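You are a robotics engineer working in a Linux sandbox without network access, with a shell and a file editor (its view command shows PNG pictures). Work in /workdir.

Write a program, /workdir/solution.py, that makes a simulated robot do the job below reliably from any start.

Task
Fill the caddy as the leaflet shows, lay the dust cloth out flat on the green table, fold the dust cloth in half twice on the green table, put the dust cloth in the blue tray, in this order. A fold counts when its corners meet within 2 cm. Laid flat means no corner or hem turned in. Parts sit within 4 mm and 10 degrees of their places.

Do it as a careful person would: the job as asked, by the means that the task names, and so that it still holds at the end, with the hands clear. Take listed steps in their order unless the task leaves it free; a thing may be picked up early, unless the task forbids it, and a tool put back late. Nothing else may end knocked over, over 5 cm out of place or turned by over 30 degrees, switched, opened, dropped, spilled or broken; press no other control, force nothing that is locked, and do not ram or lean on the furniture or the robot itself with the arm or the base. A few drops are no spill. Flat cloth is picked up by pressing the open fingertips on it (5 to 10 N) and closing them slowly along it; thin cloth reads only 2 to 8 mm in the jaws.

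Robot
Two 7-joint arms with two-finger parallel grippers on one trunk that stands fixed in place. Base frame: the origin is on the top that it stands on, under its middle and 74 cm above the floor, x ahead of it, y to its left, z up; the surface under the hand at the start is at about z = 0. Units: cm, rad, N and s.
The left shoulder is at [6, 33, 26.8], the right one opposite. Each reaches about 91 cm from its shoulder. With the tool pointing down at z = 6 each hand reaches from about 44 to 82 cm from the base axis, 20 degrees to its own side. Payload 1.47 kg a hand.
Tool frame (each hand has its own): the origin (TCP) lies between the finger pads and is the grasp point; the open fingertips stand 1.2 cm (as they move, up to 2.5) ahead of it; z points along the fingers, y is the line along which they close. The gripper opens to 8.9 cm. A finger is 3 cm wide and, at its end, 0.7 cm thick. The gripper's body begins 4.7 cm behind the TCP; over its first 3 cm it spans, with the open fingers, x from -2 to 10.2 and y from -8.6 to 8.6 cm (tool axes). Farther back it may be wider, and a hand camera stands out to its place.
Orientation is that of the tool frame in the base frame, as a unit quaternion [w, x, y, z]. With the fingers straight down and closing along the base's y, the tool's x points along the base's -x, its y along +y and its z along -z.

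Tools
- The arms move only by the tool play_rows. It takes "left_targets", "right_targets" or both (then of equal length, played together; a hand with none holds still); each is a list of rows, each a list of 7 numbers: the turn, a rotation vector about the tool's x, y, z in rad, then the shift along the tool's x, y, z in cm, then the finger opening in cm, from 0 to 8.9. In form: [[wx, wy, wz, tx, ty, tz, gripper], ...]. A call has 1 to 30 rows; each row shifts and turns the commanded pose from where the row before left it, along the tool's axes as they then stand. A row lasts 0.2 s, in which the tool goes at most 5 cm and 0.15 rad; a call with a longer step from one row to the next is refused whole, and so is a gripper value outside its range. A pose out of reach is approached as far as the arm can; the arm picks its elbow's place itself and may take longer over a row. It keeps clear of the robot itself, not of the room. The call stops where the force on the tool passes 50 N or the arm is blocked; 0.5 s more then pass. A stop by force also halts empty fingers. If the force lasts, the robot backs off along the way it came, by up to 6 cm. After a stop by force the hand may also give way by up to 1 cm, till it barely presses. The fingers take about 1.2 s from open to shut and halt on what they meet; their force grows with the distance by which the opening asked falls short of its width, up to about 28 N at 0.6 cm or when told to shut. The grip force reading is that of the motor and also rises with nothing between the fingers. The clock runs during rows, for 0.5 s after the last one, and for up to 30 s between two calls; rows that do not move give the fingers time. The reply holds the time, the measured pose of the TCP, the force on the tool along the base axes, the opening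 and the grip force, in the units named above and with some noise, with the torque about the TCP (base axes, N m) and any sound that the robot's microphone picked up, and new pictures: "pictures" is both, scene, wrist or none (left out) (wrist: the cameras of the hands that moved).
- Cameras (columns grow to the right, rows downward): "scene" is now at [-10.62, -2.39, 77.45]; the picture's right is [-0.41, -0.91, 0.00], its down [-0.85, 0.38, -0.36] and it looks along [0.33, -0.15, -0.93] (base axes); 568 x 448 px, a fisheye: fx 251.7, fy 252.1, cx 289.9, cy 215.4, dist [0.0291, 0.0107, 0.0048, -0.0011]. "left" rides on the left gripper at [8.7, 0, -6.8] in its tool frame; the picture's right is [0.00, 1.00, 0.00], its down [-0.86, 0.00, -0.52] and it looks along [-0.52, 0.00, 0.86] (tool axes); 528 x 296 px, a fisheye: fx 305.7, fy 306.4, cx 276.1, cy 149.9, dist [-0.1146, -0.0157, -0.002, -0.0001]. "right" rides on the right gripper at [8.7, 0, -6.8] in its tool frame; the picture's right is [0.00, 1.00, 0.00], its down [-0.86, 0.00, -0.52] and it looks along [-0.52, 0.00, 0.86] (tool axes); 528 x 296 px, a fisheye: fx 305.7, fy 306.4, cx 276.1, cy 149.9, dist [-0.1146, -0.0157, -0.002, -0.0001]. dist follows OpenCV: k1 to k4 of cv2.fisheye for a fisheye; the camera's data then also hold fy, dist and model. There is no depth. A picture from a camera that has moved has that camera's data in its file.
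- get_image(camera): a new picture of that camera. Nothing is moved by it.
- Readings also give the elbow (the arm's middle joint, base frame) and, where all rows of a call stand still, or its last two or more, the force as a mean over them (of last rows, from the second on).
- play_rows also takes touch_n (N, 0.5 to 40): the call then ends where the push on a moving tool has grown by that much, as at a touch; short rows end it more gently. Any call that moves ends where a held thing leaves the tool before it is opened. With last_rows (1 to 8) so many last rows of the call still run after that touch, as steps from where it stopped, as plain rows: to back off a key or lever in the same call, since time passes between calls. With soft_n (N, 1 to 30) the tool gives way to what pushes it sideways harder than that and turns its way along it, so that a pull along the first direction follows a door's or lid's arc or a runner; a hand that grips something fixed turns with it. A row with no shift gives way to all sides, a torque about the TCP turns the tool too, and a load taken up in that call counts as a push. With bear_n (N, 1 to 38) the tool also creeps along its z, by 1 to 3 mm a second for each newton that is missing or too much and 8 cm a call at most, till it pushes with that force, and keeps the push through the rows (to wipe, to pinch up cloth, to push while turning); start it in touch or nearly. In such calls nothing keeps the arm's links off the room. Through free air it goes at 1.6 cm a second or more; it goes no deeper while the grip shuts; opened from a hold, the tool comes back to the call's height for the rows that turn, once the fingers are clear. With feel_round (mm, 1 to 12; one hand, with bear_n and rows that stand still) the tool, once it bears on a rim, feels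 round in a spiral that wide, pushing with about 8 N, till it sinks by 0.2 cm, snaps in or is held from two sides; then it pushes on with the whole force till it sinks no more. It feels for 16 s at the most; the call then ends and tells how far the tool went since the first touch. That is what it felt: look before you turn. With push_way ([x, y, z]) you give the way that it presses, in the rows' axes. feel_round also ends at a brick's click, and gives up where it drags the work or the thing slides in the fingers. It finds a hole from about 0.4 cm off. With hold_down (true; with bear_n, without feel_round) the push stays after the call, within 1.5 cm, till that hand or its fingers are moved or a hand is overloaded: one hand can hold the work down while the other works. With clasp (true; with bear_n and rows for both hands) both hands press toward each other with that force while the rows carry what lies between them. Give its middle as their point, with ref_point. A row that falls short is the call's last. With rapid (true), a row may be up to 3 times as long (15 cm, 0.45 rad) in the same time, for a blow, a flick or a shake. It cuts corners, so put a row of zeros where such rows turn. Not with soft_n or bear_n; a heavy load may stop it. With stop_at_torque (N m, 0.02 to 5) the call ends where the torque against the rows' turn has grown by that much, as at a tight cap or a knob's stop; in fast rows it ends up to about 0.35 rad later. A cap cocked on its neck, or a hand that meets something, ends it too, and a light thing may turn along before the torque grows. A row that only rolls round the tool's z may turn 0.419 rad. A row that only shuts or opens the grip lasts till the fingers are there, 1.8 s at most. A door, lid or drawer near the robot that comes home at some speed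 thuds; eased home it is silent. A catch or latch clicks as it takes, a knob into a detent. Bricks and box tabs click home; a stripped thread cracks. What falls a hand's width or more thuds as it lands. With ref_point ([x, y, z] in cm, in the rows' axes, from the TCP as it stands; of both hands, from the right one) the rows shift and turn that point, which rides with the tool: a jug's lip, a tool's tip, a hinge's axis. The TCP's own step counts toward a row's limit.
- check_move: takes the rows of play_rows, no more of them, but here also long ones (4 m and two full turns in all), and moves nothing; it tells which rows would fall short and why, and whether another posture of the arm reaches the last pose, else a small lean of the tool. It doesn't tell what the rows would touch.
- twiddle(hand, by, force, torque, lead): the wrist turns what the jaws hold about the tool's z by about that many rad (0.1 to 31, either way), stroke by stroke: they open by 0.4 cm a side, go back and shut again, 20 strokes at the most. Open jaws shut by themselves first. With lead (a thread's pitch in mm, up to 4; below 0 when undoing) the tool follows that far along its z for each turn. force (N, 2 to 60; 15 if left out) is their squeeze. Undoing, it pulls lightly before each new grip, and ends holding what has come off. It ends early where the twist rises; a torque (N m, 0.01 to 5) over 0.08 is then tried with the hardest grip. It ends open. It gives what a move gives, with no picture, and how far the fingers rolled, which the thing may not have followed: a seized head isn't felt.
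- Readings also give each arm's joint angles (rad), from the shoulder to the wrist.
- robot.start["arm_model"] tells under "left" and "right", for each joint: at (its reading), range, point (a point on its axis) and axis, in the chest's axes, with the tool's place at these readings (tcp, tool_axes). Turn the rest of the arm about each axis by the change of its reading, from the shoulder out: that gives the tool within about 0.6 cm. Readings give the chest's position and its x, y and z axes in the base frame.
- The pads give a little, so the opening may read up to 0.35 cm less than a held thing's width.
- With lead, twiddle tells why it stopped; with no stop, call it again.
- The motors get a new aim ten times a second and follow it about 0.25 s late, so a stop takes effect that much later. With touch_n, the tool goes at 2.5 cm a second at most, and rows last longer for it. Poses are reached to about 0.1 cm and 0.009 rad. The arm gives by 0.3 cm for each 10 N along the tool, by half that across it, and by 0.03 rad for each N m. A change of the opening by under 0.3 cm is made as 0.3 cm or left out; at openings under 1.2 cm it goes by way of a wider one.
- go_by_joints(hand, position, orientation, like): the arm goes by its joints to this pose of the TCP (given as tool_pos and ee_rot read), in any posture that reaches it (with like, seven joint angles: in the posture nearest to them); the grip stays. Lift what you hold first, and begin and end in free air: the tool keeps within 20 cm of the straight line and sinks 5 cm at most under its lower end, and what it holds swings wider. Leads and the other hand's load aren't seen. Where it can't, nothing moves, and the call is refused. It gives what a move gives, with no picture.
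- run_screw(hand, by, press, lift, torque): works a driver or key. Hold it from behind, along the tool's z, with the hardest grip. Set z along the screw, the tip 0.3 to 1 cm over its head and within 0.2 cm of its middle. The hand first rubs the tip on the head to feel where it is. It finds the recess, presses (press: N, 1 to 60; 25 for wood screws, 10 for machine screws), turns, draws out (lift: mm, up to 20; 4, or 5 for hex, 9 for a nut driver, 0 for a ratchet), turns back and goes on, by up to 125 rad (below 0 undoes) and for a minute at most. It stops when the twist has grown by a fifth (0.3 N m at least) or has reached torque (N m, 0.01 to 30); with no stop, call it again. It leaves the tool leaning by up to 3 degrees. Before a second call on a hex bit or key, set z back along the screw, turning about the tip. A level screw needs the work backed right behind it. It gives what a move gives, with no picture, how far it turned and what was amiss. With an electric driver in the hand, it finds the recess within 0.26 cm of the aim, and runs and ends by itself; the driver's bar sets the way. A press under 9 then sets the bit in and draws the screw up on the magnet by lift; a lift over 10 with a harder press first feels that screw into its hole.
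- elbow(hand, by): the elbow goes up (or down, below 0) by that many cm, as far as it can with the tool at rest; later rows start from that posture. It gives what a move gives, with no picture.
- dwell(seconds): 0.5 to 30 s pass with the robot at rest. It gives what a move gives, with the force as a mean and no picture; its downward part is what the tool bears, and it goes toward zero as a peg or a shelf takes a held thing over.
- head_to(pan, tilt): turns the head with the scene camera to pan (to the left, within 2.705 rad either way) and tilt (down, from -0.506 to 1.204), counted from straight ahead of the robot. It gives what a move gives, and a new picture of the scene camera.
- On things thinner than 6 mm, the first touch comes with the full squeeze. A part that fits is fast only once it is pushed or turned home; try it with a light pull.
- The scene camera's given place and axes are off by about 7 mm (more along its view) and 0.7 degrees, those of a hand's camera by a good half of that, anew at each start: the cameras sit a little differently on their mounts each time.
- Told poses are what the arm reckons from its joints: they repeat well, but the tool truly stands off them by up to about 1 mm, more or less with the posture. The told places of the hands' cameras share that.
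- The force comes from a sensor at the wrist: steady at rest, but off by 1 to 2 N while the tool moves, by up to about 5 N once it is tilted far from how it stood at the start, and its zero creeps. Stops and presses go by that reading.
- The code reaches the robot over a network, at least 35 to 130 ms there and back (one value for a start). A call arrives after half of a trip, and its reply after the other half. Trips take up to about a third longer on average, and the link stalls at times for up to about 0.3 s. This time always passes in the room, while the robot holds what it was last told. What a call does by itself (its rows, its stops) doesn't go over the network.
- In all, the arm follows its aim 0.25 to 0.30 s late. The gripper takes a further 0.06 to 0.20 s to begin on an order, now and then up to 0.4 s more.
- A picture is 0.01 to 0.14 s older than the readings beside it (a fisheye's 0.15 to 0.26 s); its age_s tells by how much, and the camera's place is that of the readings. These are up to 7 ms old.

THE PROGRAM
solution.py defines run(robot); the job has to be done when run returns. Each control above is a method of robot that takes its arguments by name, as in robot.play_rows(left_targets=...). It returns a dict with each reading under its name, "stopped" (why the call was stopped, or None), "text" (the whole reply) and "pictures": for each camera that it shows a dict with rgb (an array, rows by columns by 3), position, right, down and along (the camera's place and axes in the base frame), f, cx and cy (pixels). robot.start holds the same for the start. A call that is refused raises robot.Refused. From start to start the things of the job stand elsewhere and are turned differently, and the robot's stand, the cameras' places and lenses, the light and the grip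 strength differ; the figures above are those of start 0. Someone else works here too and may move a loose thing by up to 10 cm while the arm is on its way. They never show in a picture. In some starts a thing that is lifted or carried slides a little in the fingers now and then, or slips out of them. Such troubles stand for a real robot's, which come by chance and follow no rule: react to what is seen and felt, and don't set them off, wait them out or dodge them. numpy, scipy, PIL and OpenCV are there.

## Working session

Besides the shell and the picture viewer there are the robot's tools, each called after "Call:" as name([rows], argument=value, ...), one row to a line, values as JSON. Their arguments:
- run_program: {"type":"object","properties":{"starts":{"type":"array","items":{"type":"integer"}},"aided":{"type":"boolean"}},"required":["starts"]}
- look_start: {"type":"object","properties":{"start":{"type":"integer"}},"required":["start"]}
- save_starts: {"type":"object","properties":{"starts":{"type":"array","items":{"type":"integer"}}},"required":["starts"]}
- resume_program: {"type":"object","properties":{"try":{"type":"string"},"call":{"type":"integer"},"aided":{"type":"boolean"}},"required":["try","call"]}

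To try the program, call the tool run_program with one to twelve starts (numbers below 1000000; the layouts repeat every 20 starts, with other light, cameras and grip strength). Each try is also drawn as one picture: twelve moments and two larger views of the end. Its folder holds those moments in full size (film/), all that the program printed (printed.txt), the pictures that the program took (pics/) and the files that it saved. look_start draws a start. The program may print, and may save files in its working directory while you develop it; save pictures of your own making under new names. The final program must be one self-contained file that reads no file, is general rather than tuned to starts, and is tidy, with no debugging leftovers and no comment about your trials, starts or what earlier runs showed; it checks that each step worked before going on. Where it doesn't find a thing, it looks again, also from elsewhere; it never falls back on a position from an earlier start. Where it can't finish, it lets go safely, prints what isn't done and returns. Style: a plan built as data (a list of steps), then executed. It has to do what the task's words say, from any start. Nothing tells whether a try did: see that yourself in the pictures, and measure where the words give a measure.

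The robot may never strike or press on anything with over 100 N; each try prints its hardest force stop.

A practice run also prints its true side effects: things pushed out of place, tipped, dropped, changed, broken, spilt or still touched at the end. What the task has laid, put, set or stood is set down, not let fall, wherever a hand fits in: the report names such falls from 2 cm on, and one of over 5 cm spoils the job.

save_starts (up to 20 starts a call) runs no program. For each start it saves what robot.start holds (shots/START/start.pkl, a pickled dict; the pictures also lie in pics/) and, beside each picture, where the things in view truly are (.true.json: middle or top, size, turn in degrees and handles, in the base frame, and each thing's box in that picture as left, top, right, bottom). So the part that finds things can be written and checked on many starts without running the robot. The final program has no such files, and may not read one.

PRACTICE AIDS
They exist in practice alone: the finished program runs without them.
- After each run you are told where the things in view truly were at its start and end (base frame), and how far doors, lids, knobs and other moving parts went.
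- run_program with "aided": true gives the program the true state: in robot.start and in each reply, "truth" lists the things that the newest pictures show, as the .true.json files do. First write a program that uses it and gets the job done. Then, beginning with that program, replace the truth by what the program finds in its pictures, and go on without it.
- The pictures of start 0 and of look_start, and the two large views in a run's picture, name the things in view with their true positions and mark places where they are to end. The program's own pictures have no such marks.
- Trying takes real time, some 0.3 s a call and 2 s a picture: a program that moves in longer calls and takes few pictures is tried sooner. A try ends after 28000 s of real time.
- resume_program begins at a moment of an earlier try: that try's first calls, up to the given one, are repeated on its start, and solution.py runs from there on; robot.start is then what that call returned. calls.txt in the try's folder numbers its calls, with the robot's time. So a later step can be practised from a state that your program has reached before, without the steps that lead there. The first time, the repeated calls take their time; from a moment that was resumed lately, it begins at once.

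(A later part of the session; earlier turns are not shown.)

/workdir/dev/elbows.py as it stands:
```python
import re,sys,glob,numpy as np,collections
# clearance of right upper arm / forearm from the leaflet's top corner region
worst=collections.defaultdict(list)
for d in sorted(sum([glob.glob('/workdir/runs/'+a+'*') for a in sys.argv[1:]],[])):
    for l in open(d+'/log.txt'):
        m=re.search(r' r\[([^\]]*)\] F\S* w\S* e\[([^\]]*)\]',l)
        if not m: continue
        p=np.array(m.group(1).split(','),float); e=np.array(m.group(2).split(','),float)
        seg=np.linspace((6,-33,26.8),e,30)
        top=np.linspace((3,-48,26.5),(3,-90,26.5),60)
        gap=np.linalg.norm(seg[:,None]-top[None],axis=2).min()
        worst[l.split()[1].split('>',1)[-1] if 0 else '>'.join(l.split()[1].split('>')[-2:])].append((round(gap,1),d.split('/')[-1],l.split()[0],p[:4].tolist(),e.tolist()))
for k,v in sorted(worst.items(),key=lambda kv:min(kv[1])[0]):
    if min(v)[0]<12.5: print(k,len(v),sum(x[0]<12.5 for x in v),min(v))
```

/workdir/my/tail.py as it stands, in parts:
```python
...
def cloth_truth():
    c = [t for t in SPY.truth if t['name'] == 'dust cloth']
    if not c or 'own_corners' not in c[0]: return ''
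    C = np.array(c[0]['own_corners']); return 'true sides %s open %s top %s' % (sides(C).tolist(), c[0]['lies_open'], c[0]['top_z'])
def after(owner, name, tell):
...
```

```bash
cd /workdir; for s in 6 16 3 9 11 14; do echo == $s; tail -n +6 runs/052_start$s/res.txt | grep -v "catch_lowest [lr]"; done 2>&1 | cut -c1-190 | sed 's/; the commanded pose is now the measured one//; s/true sides/ts/'; python3 dev/elbows.py 052; grep -c "mind_elbows" runs/052*/log.txt
```

```text
== 6
n57 t94 >> lay the cloth flat
n74 t125 pinch_tip right True w 0.56
n84 t141 find_lowest [37.2  1.2 19.4] true [[37.4, 0.3, 18.4], [43.2, -6.8, 25.6]]
n107 t188 find_lowest [35.2  9.3 20.7] true [[35.0, 9.1, 20.5], [34.9, -4.7, 26.4]]
n114 t211 stretch True 51.7 w [0.36, 0.2]
n127 t237 pinch_tip right True w 0.2
n129 t243 stretch True 38.7 w [0.32, 0.2]
n135 t260 !! Trouble('the cloth has not come open') @ lay_flat>lay_outward
n135 t260 >> make room for the cloth
n153 t278 >> lay the cloth flat
n163 t298 pinch_tip right True w 0.36
n173 t316 find_lowest [43.5 -3.3 14.3] true [[43.1, -4.6, 13.0], [29.4, -7.7, 22.6]]
n186 t336 find_lowest [39.7 -4.7 16.4] true [[39.2, -5.7, 15.4], [26.9, -5.4, 26.0]]
n205 t375 find_lowest [36.6  5.8 19.7] true [[37.6, 7.0, 18.7], [38.6, 3.5, 26.0]]
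n212 t396 stretch True 51.7 w [0.2, 0.2]
n225 t422 pinch_tip left True w 0.28
n227 t429 stretch True 38.4 w [0.24, 0.2]
n233 t443 !! Trouble('the cloth has not come open') @ lay_flat>lay_outward
== 16
n62 t106 >> lay the cloth flat
n72 t123 pinch_tip right True w 0.24
n82 t139 find_lowest [44.9  2.1 15.4] true [[44.9, 1.8, 15.1], [34.4, -3.8, 23.3]]
n106 t190 find_lowest [34.7  0.  17.2] true [[35.1, -0.4, 16.7], [43.2, 9.1, 27.9]]
n113 t212 stretch True 52.0 w [0.19, 0.19]
n125 t238 pinch_tip right True w 0.24
n127 t245 stretch True 41.3 w [0.19, 0.24]
n141 t273 pinch_tip left True w 0.19
n147 t288 pinch_tip right True w 0.57
n149 t295 stretch False 40.9 w [0.0, 0.24]
n149 t295 !! Trouble('the hands do not hold a long edge of the cloth') @ lay_flat>lay_outward
n149 t295 >> make room for the cloth
n167 t323 >> lay the cloth flat
n177 t341 pinch_tip right True w 0.32
n187 t357 find_lowest [45.9 -3.2 18.6] true [[46.0, -2.7, 18.0], [42.6, -6.3, 25.4]]
n211 t403 find_lowest [39.   0.2 17.1] true [[39.6, 0.0, 16.7], [37.4, 1.1, 28.4]]
n218 t427 stretch True 52.1 w [0.16, 0.19]
n230 t449 pinch_tip right True w 0.32
n232 t456 stretch True 40.0 w [0.16, 0.32]
n246 t483 pinch_tip left True w 0.27
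n261 t518 pinch_tip right False w 5.59
n267 t531 pinch_tip right True w 0.32
n269 t537 stretch True 36.8 w [0.27, 0.27]
n285 t578 measures False mid [36.7 -0.7] way -1.1 30.9 x 44.7 flaw 1.0 ts [31.1, 30.9, 44.1, 44.7, 54.7, 53.6] open 1.0 top 0.9
n294 t592 pinch_tip left True w 0.32
n300 t608 pinch_tip right True w 0.24
n302 t614 stretch True 36.9 w [0.32, 0.24]
n318 t652 measures False mid [37.4 -0.2] way -0.3 31.0 x 44.7 flaw 1.0 ts [31.2, 30.9, 44.4, 44.0, 54.8, 53.3] open 1.0 top 1.3
n326 t671 pinch_tip left True w 0.32
n332 t686 pinch_tip right True w 0.11
n334 t693 stretch False 39.1 w [0.32, 0.0]
n334 t693 !! Trouble('the hands do not hold a long edge of the cloth') @ lay_flat>lay_outward
== 3
n62 t111 >> lay the cloth flat
n72 t132 pinch_tip right True w 0.28
n82 t149 find_lowest [45.2  3.9 16.1] true [[45.1, 3.8, 15.7], [40.4, -4.6, 22.7]]
n106 t197 find_lowest [41.8  6.4 19.3] true [[41.5, 6.8, 18.6], [36.0, -2.2, 31.0]]
n113 t220 stretch True 51.2 w [0.2, 0.2]
n125 t243 pinch_tip right True w 0.24
n127 t249 stretch True 36.3 w [0.2, 0.24]
n133 t265 !! Trouble('the cloth has not come open') @ lay_flat>lay_outward
n133 t265 >> make room for the cloth
n153 t288 >> lay the cloth flat
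n163 t305 pinch_tip right True w 0.24
n173 t322 find_lowest [34.9 -4.3 13.5] true [[35.6, -3.5, 13.2], [42.3, 7.6, 24.5]]
n194 t367 find_lowest None true [[43.2, 8.9, 16.6], [32.9, -3.1, 27.9]]
n203 t381 find_lowest [39.3 11.1 16.1] true [[39.9, 9.7, 15.9], [33.4, -5.1, 27.2]]
n209 t402 stretch True 51.7 w [0.2, 0.2]
n220 t423 pinch_tip right True w 0.24
n222 t430 stretch True 41.2 w [0.2, 0.24]
n236 t458 pinch_tip left True w 0.24
n242 t469 pinch_tip right True w 0.24
n244 t475 stretch True 37.7 w [0.24, 0.24]
n261 t517 measures True mid [36.8 -0.2] way -0.0 30.8 x 44.7 flaw 0.6 ts [31.0, 31.1, 44.4, 44.7, 54.0, 54.6] open 1.0 top 0.8
n261 t517 >> fold the cloth in half
n264 t520 measures True mid [36.9 -0.2] way 0.0 30.9 x 44.7 flaw 0.7 ts [31.0, 31.1, 44.4, 44.7, 54.0, 54.6] open 1.0 top 0.8
n276 t556 measures False mid [36.4 -4.5] way -0.1 29.6 x 22.0 flaw 1.3 ts [30.8, 31.3, 0.3, 0.6, 31.0, 31.1] open 0.52 top 0.9
n276 t556 !! Trouble('the edges of the cloth do not meet') @ fold_once>inspect
== 9
n59 t103 >> lay the cloth flat
n69 t120 pinch_tip right True w 1.39
n79 t136 find_lowest [42.1  4.7 12.6] true [[42.4, 4.8, 12.2], [38.3, -6.7, 20.1]]
n103 t187 find_lowest None true [[35.2, 0.2, 16.4], [44.6, 7.4, 27.2]]
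n112 t200 find_lowest [32.1 -0.3 16.5] true [[32.3, -0.5, 16.0], [42.9, 7.1, 26.6]]
n118 t224 stretch True 51.7 w [0.2, 0.2]
n131 t250 pinch_tip right True w 0.24
n133 t258 stretch True 42.9 w [0.2, 0.2]
n147 t290 pinch_tip left True w 0.24
n153 t304 pinch_tip right True w 0.27
n155 t311 stretch True 39.5 w [0.24, 0.27]
n171 t349 measures True mid [36.5 -0. ] way 0.3 31.1 x 45.0 flaw 0.6 ts [31.2, 31.4, 45.0, 45.3, 55.0, 54.9] open 1.0 top 0.8
n171 t349 >> fold the cloth in half
n174 t351 measures True mid [36.5  0.1] way 0.3 31.1 x 45.0 flaw 0.5 ts [31.2, 31.4, 45.0, 45.3, 55.0, 54.9] open 1.0 top 0.8
n185 t389 measures False mid [36.5 -4.3] way 0.3 29.5 x 22.1 flaw 1.4 ts [30.9, 31.5, 0.5, 0.3, 31.4, 31.0] open 0.52 top 1.0
n185 t389 !! Trouble('the edges of the cloth do not meet') @ fold_once>inspect
n185 t389 >> make room for the cloth
n203 t412 >> lay the cloth flat
n213 t433 pinch_tip right True w 0.27
n223 t452 find_lowest [40.5 -4.2 23.7] true [[40.4, -3.7, 23.5], [35.9, 1.9, 28.0]]
n246 t500 find_lowest [35.1  5.9 17.3] true [[35.4, 5.5, 17.2], [44.2, -1.9, 29.8]]
n253 t525 stretch True 52.1 w [0.17, 0.2]
n265 t551 pinch_tip right True w 0.24
n267 t558 stretch True 39.2 w [0.17, 0.24]
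n281 t589 pinch_tip left True w 0.54
n287 t604 pinch_tip right True w 0.31
n289 t611 stretch True 38.4 w [0.24, 0.27]
n305 t651 measures True mid [37.2 -0.6] way -2.2 30.8 x 44.9 flaw 0.6 ts [31.1, 31.2, 44.6, 44.9, 54.7, 54.4] open 1.0 top 1.0
n305 t651 >> fold the cloth in half
n308 t653 measures True mid [37.2 -0.6] way -2.2 30.9 x 45.0 flaw 0.6 ts [31.1, 31.2, 44.6, 44.9, 54.7, 54.4] open 1.0 top 1.0
n320 t691 measures False mid [36.3 -4.1] way -0.3 29.8 x 21.9 flaw 0.8 ts [31.1, 31.5, 0.6, 0.6, 31.7, 30.9] open 0.51 top 2.3
n320 t691 !! Trouble('the edges of the cloth do not meet') @ fold_once>inspect
== 11
n57 t107 >> lay the cloth flat
n67 t124 pinch_tip right True w 0.29
n77 t141 find_lowest [43.   0.3 15.5] true [[42.5, 0.1, 15.0], [35.1, -10.2, 21.8]]
n99 t188 find_lowest [32.5 -1.9 17.7] true [[33.2, -3.6, 17.5], [44.8, 1.4, 28.4]]
n106 t214 stretch True 51.9 w [0.2, 0.12]
n118 t237 pinch_tip right True w 0.12
n120 t244 stretch False 43.6 w [0.2, 0.0]
n134 t269 find_lowest [38.3 -4.5 16.4] true [[38.7, -4.3, 16.0], [42.1, 1.8, 26.6]]
n141 t295 stretch True 52.0 w [0.2, 0.24]
n160 t338 pinch_tip left True w 0.24
n162 t345 stretch True 39.0 w [0.24, 0.24]
n168 t360 !! Trouble('the cloth has not come open') @ lay_flat>lay_outward
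n168 t360 >> make room for the cloth
n186 t380 >> lay the cloth flat
n196 t397 pinch_tip right True w 0.36
n206 t417 find_lowest [ 30.6 -11.9  17.5] true [[31.4, -11.5, 17.0], [40.7, -10.0, 24.8]]
n228 t465 find_lowest [46.5 -2.3 16.8] true [[46.4, -1.6, 16.4], [40.5, 5.4, 25.3]]
n235 t490 stretch True 52.1 w [0.29, 0.29]
n247 t513 pinch_tip left True w 0.24
n249 t520 stretch True 40.1 w [0.24, 0.24]
n255 t537 !! Trouble('the cloth has not come open') @ lay_flat>lay_outward
== 14
n57 t98 >> lay the cloth flat
n67 t115 pinch_tip right True w 0.28
n77 t132 find_lowest [43.8  2.1 16.6] true [[44.0, 1.9, 15.6], [43.3, -0.2, 22.6]]
n101 t178 find_lowest [38.1  2.7 17.2] true [[38.5, 3.4, 16.9], [39.4, 11.0, 28.7]]
n108 t200 stretch True 51.9 w [0.2, 0.2]
n120 t227 pinch_tip left True w 0.25
n122 t234 stretch True 39.9 w [0.25, 0.2]
n128 t249 !! Trouble('the cloth has not come open') @ lay_flat>lay_outward
n128 t249 >> make room for the cloth
n147 t270 >> lay the cloth flat
n157 t287 pinch_tip left True w 0.35
n167 t304 find_lowest None true [[34.1, -6.9, 14.3], [41.9, 3.0, 21.0]]
n176 t317 find_lowest [35.4 -7.8 16.8] true [[35.6, -7.1, 15.3], [39.7, -4.0, 21.8]]
n195 t356 find_lowest [ 42.6 -11.1  18.7] true [[43.9, -9.1, 18.7], [30.7, 3.0, 30.5]]
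n202 t377 stretch True 52.1 w [0.2, 0.2]
n214 t404 pinch_tip left True w 0.25
n216 t411 stretch True 38.8 w [0.25, 0.2]
n230 t439 pinch_tip left True w 0.25
n245 t473 pinch_tip right False w 5.6
n251 t486 pinch_tip right True w 0.25
n253 t492 stretch True 38.9 w [0.25, 0.25]
n271 t534 measures True mid [36.9 -0.1] way -1.0 30.9 x 44.7 flaw 0.5 ts [31.5, 31.3, 44.6, 44.9, 54.7, 54.6] open 1.0 top 0.9
n271 t534 >> fold the cloth in half
n274 t537 measures True mid [36.8 -0.1] way -0.9 31.0 x 44.8 flaw 0.5 ts [31.5, 31.3, 44.6, 44.9, 54.7, 54.6] open 1.0 top 0.9
n286 t573 measures False mid [36.6 -4.5] way -0.1 30.4 x 22.0 flaw 1.3 ts [31.6, 31.3, 0.4, 0.3, 31.5, 31.4] open 0.52 top 0.6
n286 t573 !! Trouble('the edges of the cloth do not meet') @ fold_once>inspect
take_long_edge>catch_lowest 90 11 (np.float64(7.8), '052_start11', '210', [37.4, -15.8, 35.7, 291.2], [-5.0, -57.0, 40.0])
take_long_edge>mind_elbows 8 4 (np.float64(10.5), '052_start6', '89', [32.6, -11.3, 35.5, 300.2], [-11.0, -52.0, 42.0])
lay_outward>aside 14 2 (np.float64(11.1), '052_start14', '221', [30.1, -48.0, 32.1, 154.9], [-10.0, -51.0, 44.0])
take_long_edge>aside 12 1 (np.float64(12.3), '052_start9', '91', [30.0, -48.0, 32.0, 155.0], [-11.0, -48.0, 46.0])
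runs/052_start11/log.txt:18
runs/052_start14/log.txt:23
runs/052_start16/log.txt:27
runs/052_start3/log.txt:25
runs/052_start6/log.txt:18
runs/052_start9/log.txt:27
```

```bash
cd /workdir && ls && wc -l src/*.py
```

```text
__pycache__
dev
my
pics
runs
shots
solution.py
src
start0
  323 src/a_base.py
  135 src/b_parts.py
  119 src/c_arms.py
  273 src/d_caddy.py
  132 src/e_tray.py
  252 src/f_cloth.py
  183 src/g_spread.py
  111 src/h_fold.py
   45 src/i_plan.py
 1573 total
```

```bash
cd /workdir && cat src/a_base.py src/c_arms.py
```

```text
"""Fill the caddy, then spread the dust cloth, fold it twice and put it in the tray.

Lengths are in cm and angles in degrees.  A pose is (x, y, z, yaw, lean_x, lean_y); for a
hand, the lean is how far its fingers point away from straight down, and toward where.
"""
import math

import cv2
import numpy as np
from scipy.ndimage import gaussian_filter1d
from scipy.optimize import least_squares
from scipy.spatial.transform import Rotation

LEFT, RIGHT = 'left', 'right'
OTHER, SIDE = {LEFT: RIGHT, RIGHT: LEFT}, {LEFT: 1, RIGHT: -1}
SHOULDER = {LEFT: np.array([6.0, 33.0]), RIGHT: np.array([6.0, -33.0])}
UP = np.array([0.0, 0.0, 1.0])
FINGERS_DOWN = np.diag([-1.0, 1.0, -1.0])
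WIDE_OPEN = 8.9


class Trouble(Exception):
    """A step did not come off."""


# ---------------------------------------------------------------- geometry

def norm(v):
    return np.linalg.norm(v, axis=-1)


def unit(angle):
    return np.array([math.cos(math.radians(angle)), math.sin(math.radians(angle))])


def heading(v):
    return math.degrees(math.atan2(v[1], v[0]))


def cross(a, b):
    return a[..., 0] * b[..., 1] - a[..., 1] * b[..., 0]


def nearest(angle, reference, period=360):
    """The equivalent of an angle that lies nearest to a reference."""
    return reference + (angle - reference + period / 2) % period - period / 2


def rotation(vector):
    return cv2.Rodrigues(np.radians(np.asarray(vector, float)))[0]


def pose(xy, z=0.0, yaw=0.0, lean=(0.0, 0.0)):
    return np.array([xy[0], xy[1], z, yaw, lean[0], lean[1]], float)


def frame(p):
    return rotation([p[5], -p[4], 0]) @ rotation([0, 0, p[3]])


def tool_axes(p):
    return frame(p) @ FINGERS_DOWN


def pose_of(place, axes, yaw_near):
    """The pose with this place and frame."""
    up = axes[:, 2]
    lean = -up[:2] / (norm(up[:2]) + 1e-12) * math.degrees(math.acos(np.clip(up[2], -1, 1)))
    ahead = rotation([lean[1], -lean[0], 0]).T @ axes[:, 0]
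    return pose(place, place[2], nearest(heading(ahead), yaw_near), lean)


def carried(thing, before, after):
    """Where a thing goes that rides with something which goes from one pose to another."""
    return pose_of(to_base(after, to_local(before, thing[:3])), frame(after) @ frame(before).T @ frame(thing),
                   thing[3] + after[3] - before[3])


def to_base(p, points):
    return np.asarray(points, float) @ frame(p).T + p[:3]


def to_local(p, points):
    return (np.asarray(points, float) - p[:3]) @ frame(p)


def meeting_point(rays):
    """The point nearest to some rays, each a start and a direction, and by how much it misses them."""
    across = [np.eye(3) - np.outer(way, way) / (way @ way) for _, way in rays]
    point = np.linalg.solve(sum(across), sum(a @ start for a, (start, _) in zip(across, rays)))
    return point, max(norm(a @ (point - start)) for a, (start, _) in zip(across, rays))


def at_height(p, z):
    return np.array([p[0], p[1], z, *p[3:]])


def shifted(p, xy=(0.0, 0.0), z=0.0):
    return p + [xy[0], xy[1], z, 0, 0, 0]


def azimuth(hand, xy):
    return heading(np.asarray(xy[:2]) - SHOULDER[hand])


def easy_pose(hand, xy, z, pitch=0.0, turn=0.0):
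    """Hand pose with the wrist turned from its middle and the fingers pitched to the camera's side."""
    way = azimuth(hand, xy) + turn
    return pose(xy, z, way + 180, unit(way) * pitch)


def fingertips(xy, z, yaw, lean=(0, 0), opening=0.0, finger=0):
    """The hand pose that puts the fingertips, or with finger +1 or -1 one of them, at a place."""
    p = pose(xy, z, yaw, lean)
    reach = np.interp(opening, (2.8, 4.4, 5.9, 7.3, 8.9), (2.6, 2.45, 2.2, 1.85, 1.2))
    return np.concatenate([to_base(p, (0, -finger * opening / 2, reach)), p[3:]])


def upright(hand, xy, z, yaw):
    """Fingertips at a place, with no more lean than keeps the wrist away from the arm's own foot."""
    slope = np.clip((23.5 - norm(np.asarray(xy[:2]) - SHOULDER[hand])) / 29.6, 0, 0.5)
    return fingertips(xy, z, yaw, -unit(azimuth(hand, xy)) * math.degrees(math.asin(slope)))


def side_by_side(xy, z, way, span, pitch=0.0, opening=0.0):
    """Both hands abreast, closing along a heading and pitched back against it, placed by their lower fingertips."""
    return {hand: fingertips(np.asarray(xy[:2]) + unit(way + 90) * side * span / 2, z, way + 270, -unit(way) * pitch,
                             opening, np.sign(pitch)) for hand, side in SIDE.items()}


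# ---------------------------------------------------------------- pictures

class Grid:
    """Cells over a part of the table; rows run along x and columns along y."""

    def __init__(self, x_from, x_to, y_from, y_to, cell):
        self.cell = cell
        self.origin = np.array([x_from, y_from], float)
        self.xy = np.stack(np.meshgrid(np.arange(x_from, x_to, cell), np.arange(y_from, y_to, cell),
                                       indexing='ij'), -1)
        self.possible = np.ones(self.xy.shape[:2], bool)

    @classmethod
    def around(cls, xy, radius, cell):
        return cls(xy[0] - radius, xy[0] + radius + cell / 2, xy[1] - radius, xy[1] + radius + cell / 2, cell)

    def points(self, z):
        return np.dstack([self.xy, np.full(self.xy.shape[:2], float(z))])


class View:
    """A fisheye picture with the place it was taken from."""

    def __init__(self, picture, mount):
        self.rgb = picture['rgb'].astype(np.float32)
        self.focus = np.array([picture['f'], picture['fy']])
        self.middle = np.array([picture['cx'], picture['cy']])
        self.distortion = np.array(picture['dist'])
        self.told_place = np.array(picture['position'], float)
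        self.told_axes = np.array([picture['right'], picture['down'], picture['along']], float).T
        self.remount(mount)

    def remount(self, mount):
        """Correct the told place by a shift and a turn of the camera on its mount."""
        self.place = self.told_place + self.told_axes @ mount[:3]
        self.axes = self.told_axes @ rotation(mount[3:])

    def project(self, points):
        q = (np.asarray(points, float) - self.place) @ self.axes
        off_axis = norm(q[..., :2]) + 1e-9
        angle = np.arctan2(off_axis, q[..., 2])
        bent = angle * (1 + sum(k * angle ** (2 * i + 2) for i, k in enumerate(self.distortion)))
        pixels = q[..., :2] * (bent / off_axis)[..., None] * self.focus + self.middle
        pixels[angle > 1.05] = -99
        return pixels.astype(np.float32)

    def colours(self, points):
        """The colours seen at a table of points; NaN where they are out of the picture."""
        return cv2.remap(self.rgb, self.project(points), None, cv2.INTER_LINEAR, borderValue=(np.nan,) * 3)


def warmth(rgb):
    return rgb[..., 0] - rgb[..., 2]


def blueness(rgb):
    return rgb[..., 2] - rgb[..., 0]


def whiteness(rgb):
    return np.minimum(rgb[..., 0], rgb[..., 2])


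def redness(rgb):
    return 100 * np.log((rgb[..., 0] + 12) / (rgb[..., 1] + 12))


def deep_redness(rgb):
    return redness(rgb) - 0.5 * rgb[..., 1]


def lightness(rgb):
    return rgb[..., 0]


def match(image, grid, paint, radius, yaws=(0,)):
    """Best likeness of an image to a pattern paint(u, v) at each cell, and the yaw that gives it."""
    xy = Grid.around((0, 0), round(radius / grid.cell) * grid.cell, grid.cell).xy
    seen = (~np.isnan(image)).astype(np.float32)
    image = np.nan_to_num(image - np.nanmean(image)).astype(np.float32)
    best, best_yaw = np.zeros(image.shape), np.zeros(image.shape)

    def total(values, kernel):
        return cv2.filter2D(values, -1, kernel.astype(np.float32), borderType=cv2.BORDER_CONSTANT)

    for yaw in yaws:
        pattern = paint(xy @ unit(yaw), xy @ unit(yaw + 90))
        used = ~np.isnan(pattern)
        pattern, used = np.nan_to_num(pattern), used / used.sum()
        share = total(seen, used) + 1e-6
        mean, pattern_mean = total(image, used) / share, total(seen, used * pattern) / share
        spread = total(image ** 2, used) / share - mean ** 2
        pattern_spread = total(seen, used * pattern ** 2) / share - pattern_mean ** 2
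        likeness = (total(image, used * pattern) / share - mean * pattern_mean) / np.sqrt(
            (np.maximum(spread, 0) + 40) * (np.maximum(pattern_spread, 0) + 1e-3))
        likeness *= np.clip(share / 0.75, 0, 1) * grid.possible
        best_yaw[likeness > best] = yaw
        best = np.maximum(best, likeness)
    return best, best_yaw


def peak(values):
    return np.unravel_index(np.argmax(values), values.shape)


# ---------------------------------------------------------------- fitting shapes to edges
# A shape is a function of the camera's place in the thing's own frame.  It gives the thing's
# visible edges, each as points, tangents, and the way in which a colour channel rises there.

def circle_edge(middle, radius, rising, count=32, facing=None, arc=72):
    """A level circle; the channel rises outward (+1) or inward (-1).  With facing, only that side."""
    angles = np.arange(count) * 2 * np.pi / count
    out = np.stack([np.cos(angles), np.sin(angles), 0 * angles], 1)
    if facing is not None:
        out = out[out[:, :2] @ facing[:2] > math.cos(math.radians(arc)) * norm(facing[:2])]
    return middle + out * radius, np.cross(UP, out), out * rising


def line_edge(start, end, rising, count=16):
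    points = np.linspace(start, end, count)
    tangent = (points[-1] - points[0]) / norm(points[-1] - points[0])
    return points, np.tile(tangent, (count, 1)), np.tile(rising, (count, 1))


def box_edges(camera, half, top):
    """The outline of a box on the table, with the channel rising inward."""
    edges = []
    for angle in (0, 90, 180, 270):
        out, along = np.append(unit(angle), 0), np.append(unit(angle + 90), 0)
        middle, reach = out * (np.abs(out[:2]) @ half), np.abs(along[:2]) @ half - 0.8
        if (camera - middle) @ out < 0:
            middle = middle + UP * top
        edges.append(line_edge(middle - along * reach, middle + along * reach, -out))
    return edges


def snap_edges(view, shape, channel, where, reach):
    """Pair the edge points of a shape with the rays on which the picture has those edges."""
    points, tangents, ways = map(np.vstack, zip(*shape(to_local(where, view.place))))
    step, rim = 0.03, 10
    offsets = np.arange(-reach - rim * step, reach + rim * step, step)
    probes = to_base(where, points[:, None] + ways[:, None] * offsets[:, None])
    slope = gaussian_filter1d(channel(view.colours(probes)), 2.5, axis=1, order=1)[:, rim:-rim]
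    in_view = ~np.isnan(slope).any(1)
    slope = np.nan_to_num(slope)
    steepest = slope.argmax(1)
    good = in_view & (steepest > 0) & (steepest < slope.shape[1] - 1) & (slope.max(1) > 1.2)
    steepest = steepest[good]
    before, top, after = (slope[good, steepest + i] for i in (-1, 0, 1))
    found = offsets[rim + steepest] + step * (before - after) / (2 * (before - 2 * top + after) - 1e-9)
    rays = (to_base(where, points[good] + ways[good] * found[:, None]) - view.place) @ view.axes
    return points[good], tangents[good], rays, len(points)


def edge_misses(view, pairs, where):
    """By how many pixels each edge point misses its ray."""
    points, tangents, rays, _ = pairs
    across = np.cross(rays @ view.axes.T, tangents @ frame(where).T)
    sight = to_base(where, points) - view.place
    return view.focus[0] * (across * sight).sum(1) / (norm(across) * norm(sight))


def fit_shape(views, shape, channel, guess, slack, reaches=(0.9, 0.5, 0.3), mount=None):
    """Fit a thing's pose, within a slack for each number, and the camera's mount if one is given.

    Returns the pose, the share of the edges that each view bears out, and the mount.
    """
    slack = np.concatenate([slack, np.full(6, 0.0 if mount is None else 0.3)])
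    start = np.concatenate([guess, np.zeros(6) if mount is None else mount])
    free = np.flatnonzero(slack)

    def apply(change):
        values = start.copy()
        values[free] += change
        if mount is not None:
            for view in views:
                view.remount(values[6:])
        return values

    def misses(change):
        where = apply(change)[:6]
        pixels = np.concatenate([edge_misses(v, p, where) for v, p in zip(views, pairs)]) / (2 * reach)
        return np.concatenate([np.sign(pixels) * np.sqrt(np.log1p(pixels ** 2)), 0.6 * change / slack[free]])

    change = np.zeros(len(free))
    for reach in reaches:
        where = apply(change)[:6]
        pairs = [snap_edges(view, shape, channel, where, reach) for view in views]
        change = least_squares(misses, change, max_nfev=25).x
    values = apply(change)
    shares = [np.sum(np.abs(edge_misses(v, p, values[:6])) < 1.5) / p[3] for v, p in zip(views, pairs)]
    return values[:6], shares, values[6:]


# ---------------------------------------------------------------- the arms

class Arms:
    """Moves the hands through poses and keeps the newest readings."""

    def __init__(self, robot):
        self.robot = robot
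        self.reading = robot.start
        self.opening = {LEFT: WIDE_OPEN, RIGHT: WIDE_OPEN}
        self.mount = {camera: np.zeros(6) for camera in (LEFT, RIGHT, 'scene')}

    def pose(self, hand):
        place = np.array(self.reading[hand + '_tool_pos'], float)
        w, x, y, z = self.reading[hand + '_ee_rot']
        roll = math.degrees(self.reading[hand + '_joint angles'][6]) * (1 if hand == RIGHT else -1)
        return pose_of(place, Rotation.from_quat([x, y, z, w]).as_matrix() @ FINGERS_DOWN,
                       azimuth(hand, place) + 180 - roll)

    def width(self, hand):
        return self.reading[hand + '_grip_width']

    def force(self, hand):
        return np.array(self.reading.get(hand + '_mean force') or self.reading[hand + '_ft_force'], float)

    def look(self, camera):
        return View(self.robot.get_image(camera=camera)['pictures'][camera], self.mount[camera])

    def play(self, rows, **options):
        """Play rows for one or both hands; False if they were stopped or fell short."""
        for first in range(0, max(map(len, rows.values())), 30):
            self.reading = self.robot.play_rows(
                **{hand + '_targets': some[first:first + 30] for hand, some in rows.items()}, **options)
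            if self.reading['stopped'] or 'out of reach' in self.reading['text']:
                return False
        return True

    def rows(self, hand, start, goal, count, opening=None):
        """Rows from one pose to another, and from the present opening to a new one."""
        path = np.linspace(start, goal, count + 1)
        axes = [tool_axes(p) for p in path]
        openings = np.linspace(self.opening[hand], self.opening[hand] if opening is None else opening, count + 1)
        self.opening[hand] = openings[-1]
        return [[*Rotation.from_matrix(axes[i].T @ axes[i + 1]).as_rotvec().tolist(),
                 *(axes[i].T @ (path[i + 1, :3] - path[i, :3])).tolist(), float(openings[i + 1])]
                for i in range(count)]

    def move(self, *stations, step=4.5, rest=0, opening=None, **options):
        """Go through stations at step cm a row; False if the way was not finished.

        A station is {hand: pose}, or a pair of that and an opening which the fingers come to along the way.
        """
        stations = [station if isinstance(station, tuple) else (station, None) for station in stations]
        self.opening.update(opening or {})
        now = {hand: self.pose(hand) for hand in set(opening or {}).union(*(poses for poses, _ in stations))}
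        rows = {hand: [] for hand in now}
        for poses, width in stations:
            count = max(math.ceil(max(norm((goal - now[hand])[:3]) / step,
                                      (abs((goal - now[hand])[3]) + norm((goal - now[hand])[4:])) / 8.4,
                                      0 if width is None else abs(width - self.opening[hand]) / 0.8, 1))
                        for hand, goal in poses.items())
            for hand in now:
                rows[hand] += self.rows(hand, now[hand], poses.get(hand, now[hand]), count, width)
            now.update(poses)
        for hand in now:
            rows[hand] += self.rows(hand, now[hand], now[hand], 1) * rest
        return self.play(rows, **options)

    def mind_elbows(self):
        """Raise an elbow that has swung out to the side, where the upper arm could meet the leaflet."""
        for hand in SIDE:
            ahead = unit(azimuth(hand, to_base(self.pose(hand), UP * 27)))
            if abs(cross(ahead, np.array(self.reading[hand + '_elbow'][:2]) - SHOULDER[hand])) > 11:
                self.reading = self.robot.elbow(hand=hand, by=20)

    def go(self, *stations, **options):
        """A move that has to get there."""
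        self.mind_elbows()
        if not self.move(*stations, **options):
            raise Trouble(self.reading['stopped'] or 'a pose is out of reach')

    def fingers(self, opening, rest=1):
        self.move(opening=opening, rest=rest)

    def raised(self, z, *hands):
        return {hand: at_height(self.pose(hand), max(z, self.pose(hand)[2])) for hand in hands}

    def rise(self, hand, z, **options):
        return self.move(self.raised(z, hand), **options)


def hand_outline(opening):
    """Points on the outside of a gripper with its camera, in the frame of its pose."""
    points = [(x, side * (opening / 2 + thickness * part), z)
              for z, thickness in ((-2.5, 0.7), (-1.0, 1.1), (0.5, 1.7), (2.5, 2.8), (4.7, 4.15), (7.5, 4.15))
              for x in (-1.5, 0, 1.5) for side in (-1, 1) for part in (0, 0.5, 1)]
    points += [(x, y, z) for x in (-10.2, -8, -6, -4) for y in (-2.5, 0, 2.5) for z in (4.7, 9)]
    points += [(*unit(angle) * (5, 6.5), z) for angle in range(0, 360, 30) for z in (9, 16)]
    return np.array(points)


def gap_to_post(points, xy, radius, top):
    return np.maximum(norm(points[..., :2] - xy[:2]) - radius, points[..., 2] - top)


def gap_to_box(points, where, half, top):
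    return np.maximum((np.abs(to_local(where, points)[..., :2]) - half).max(-1), points[..., 2] - top)


def gap_to_leaflet(points, leaflet):
    u, v, z = np.moveaxis(to_local(leaflet, points), -1, 0)
    return np.max([np.abs(u) - LEAFLET_HALF, 0.9 * (z * LEAFLET_SLOPE - v), v - LEAFLET_DEPTH, z - LEAFLET_HEIGHT], 0)


def wrist_in_reach(hand, p):
    """Whether the wrist is neither too near its shoulder nor too far from it, and within its roll."""
    wrist = to_base(p, UP * 27)
    return 19.5 < norm(wrist[:2] - SHOULDER[hand]) < 71 and abs(p[3] - 180 - azimuth(hand, wrist)) < 168
```

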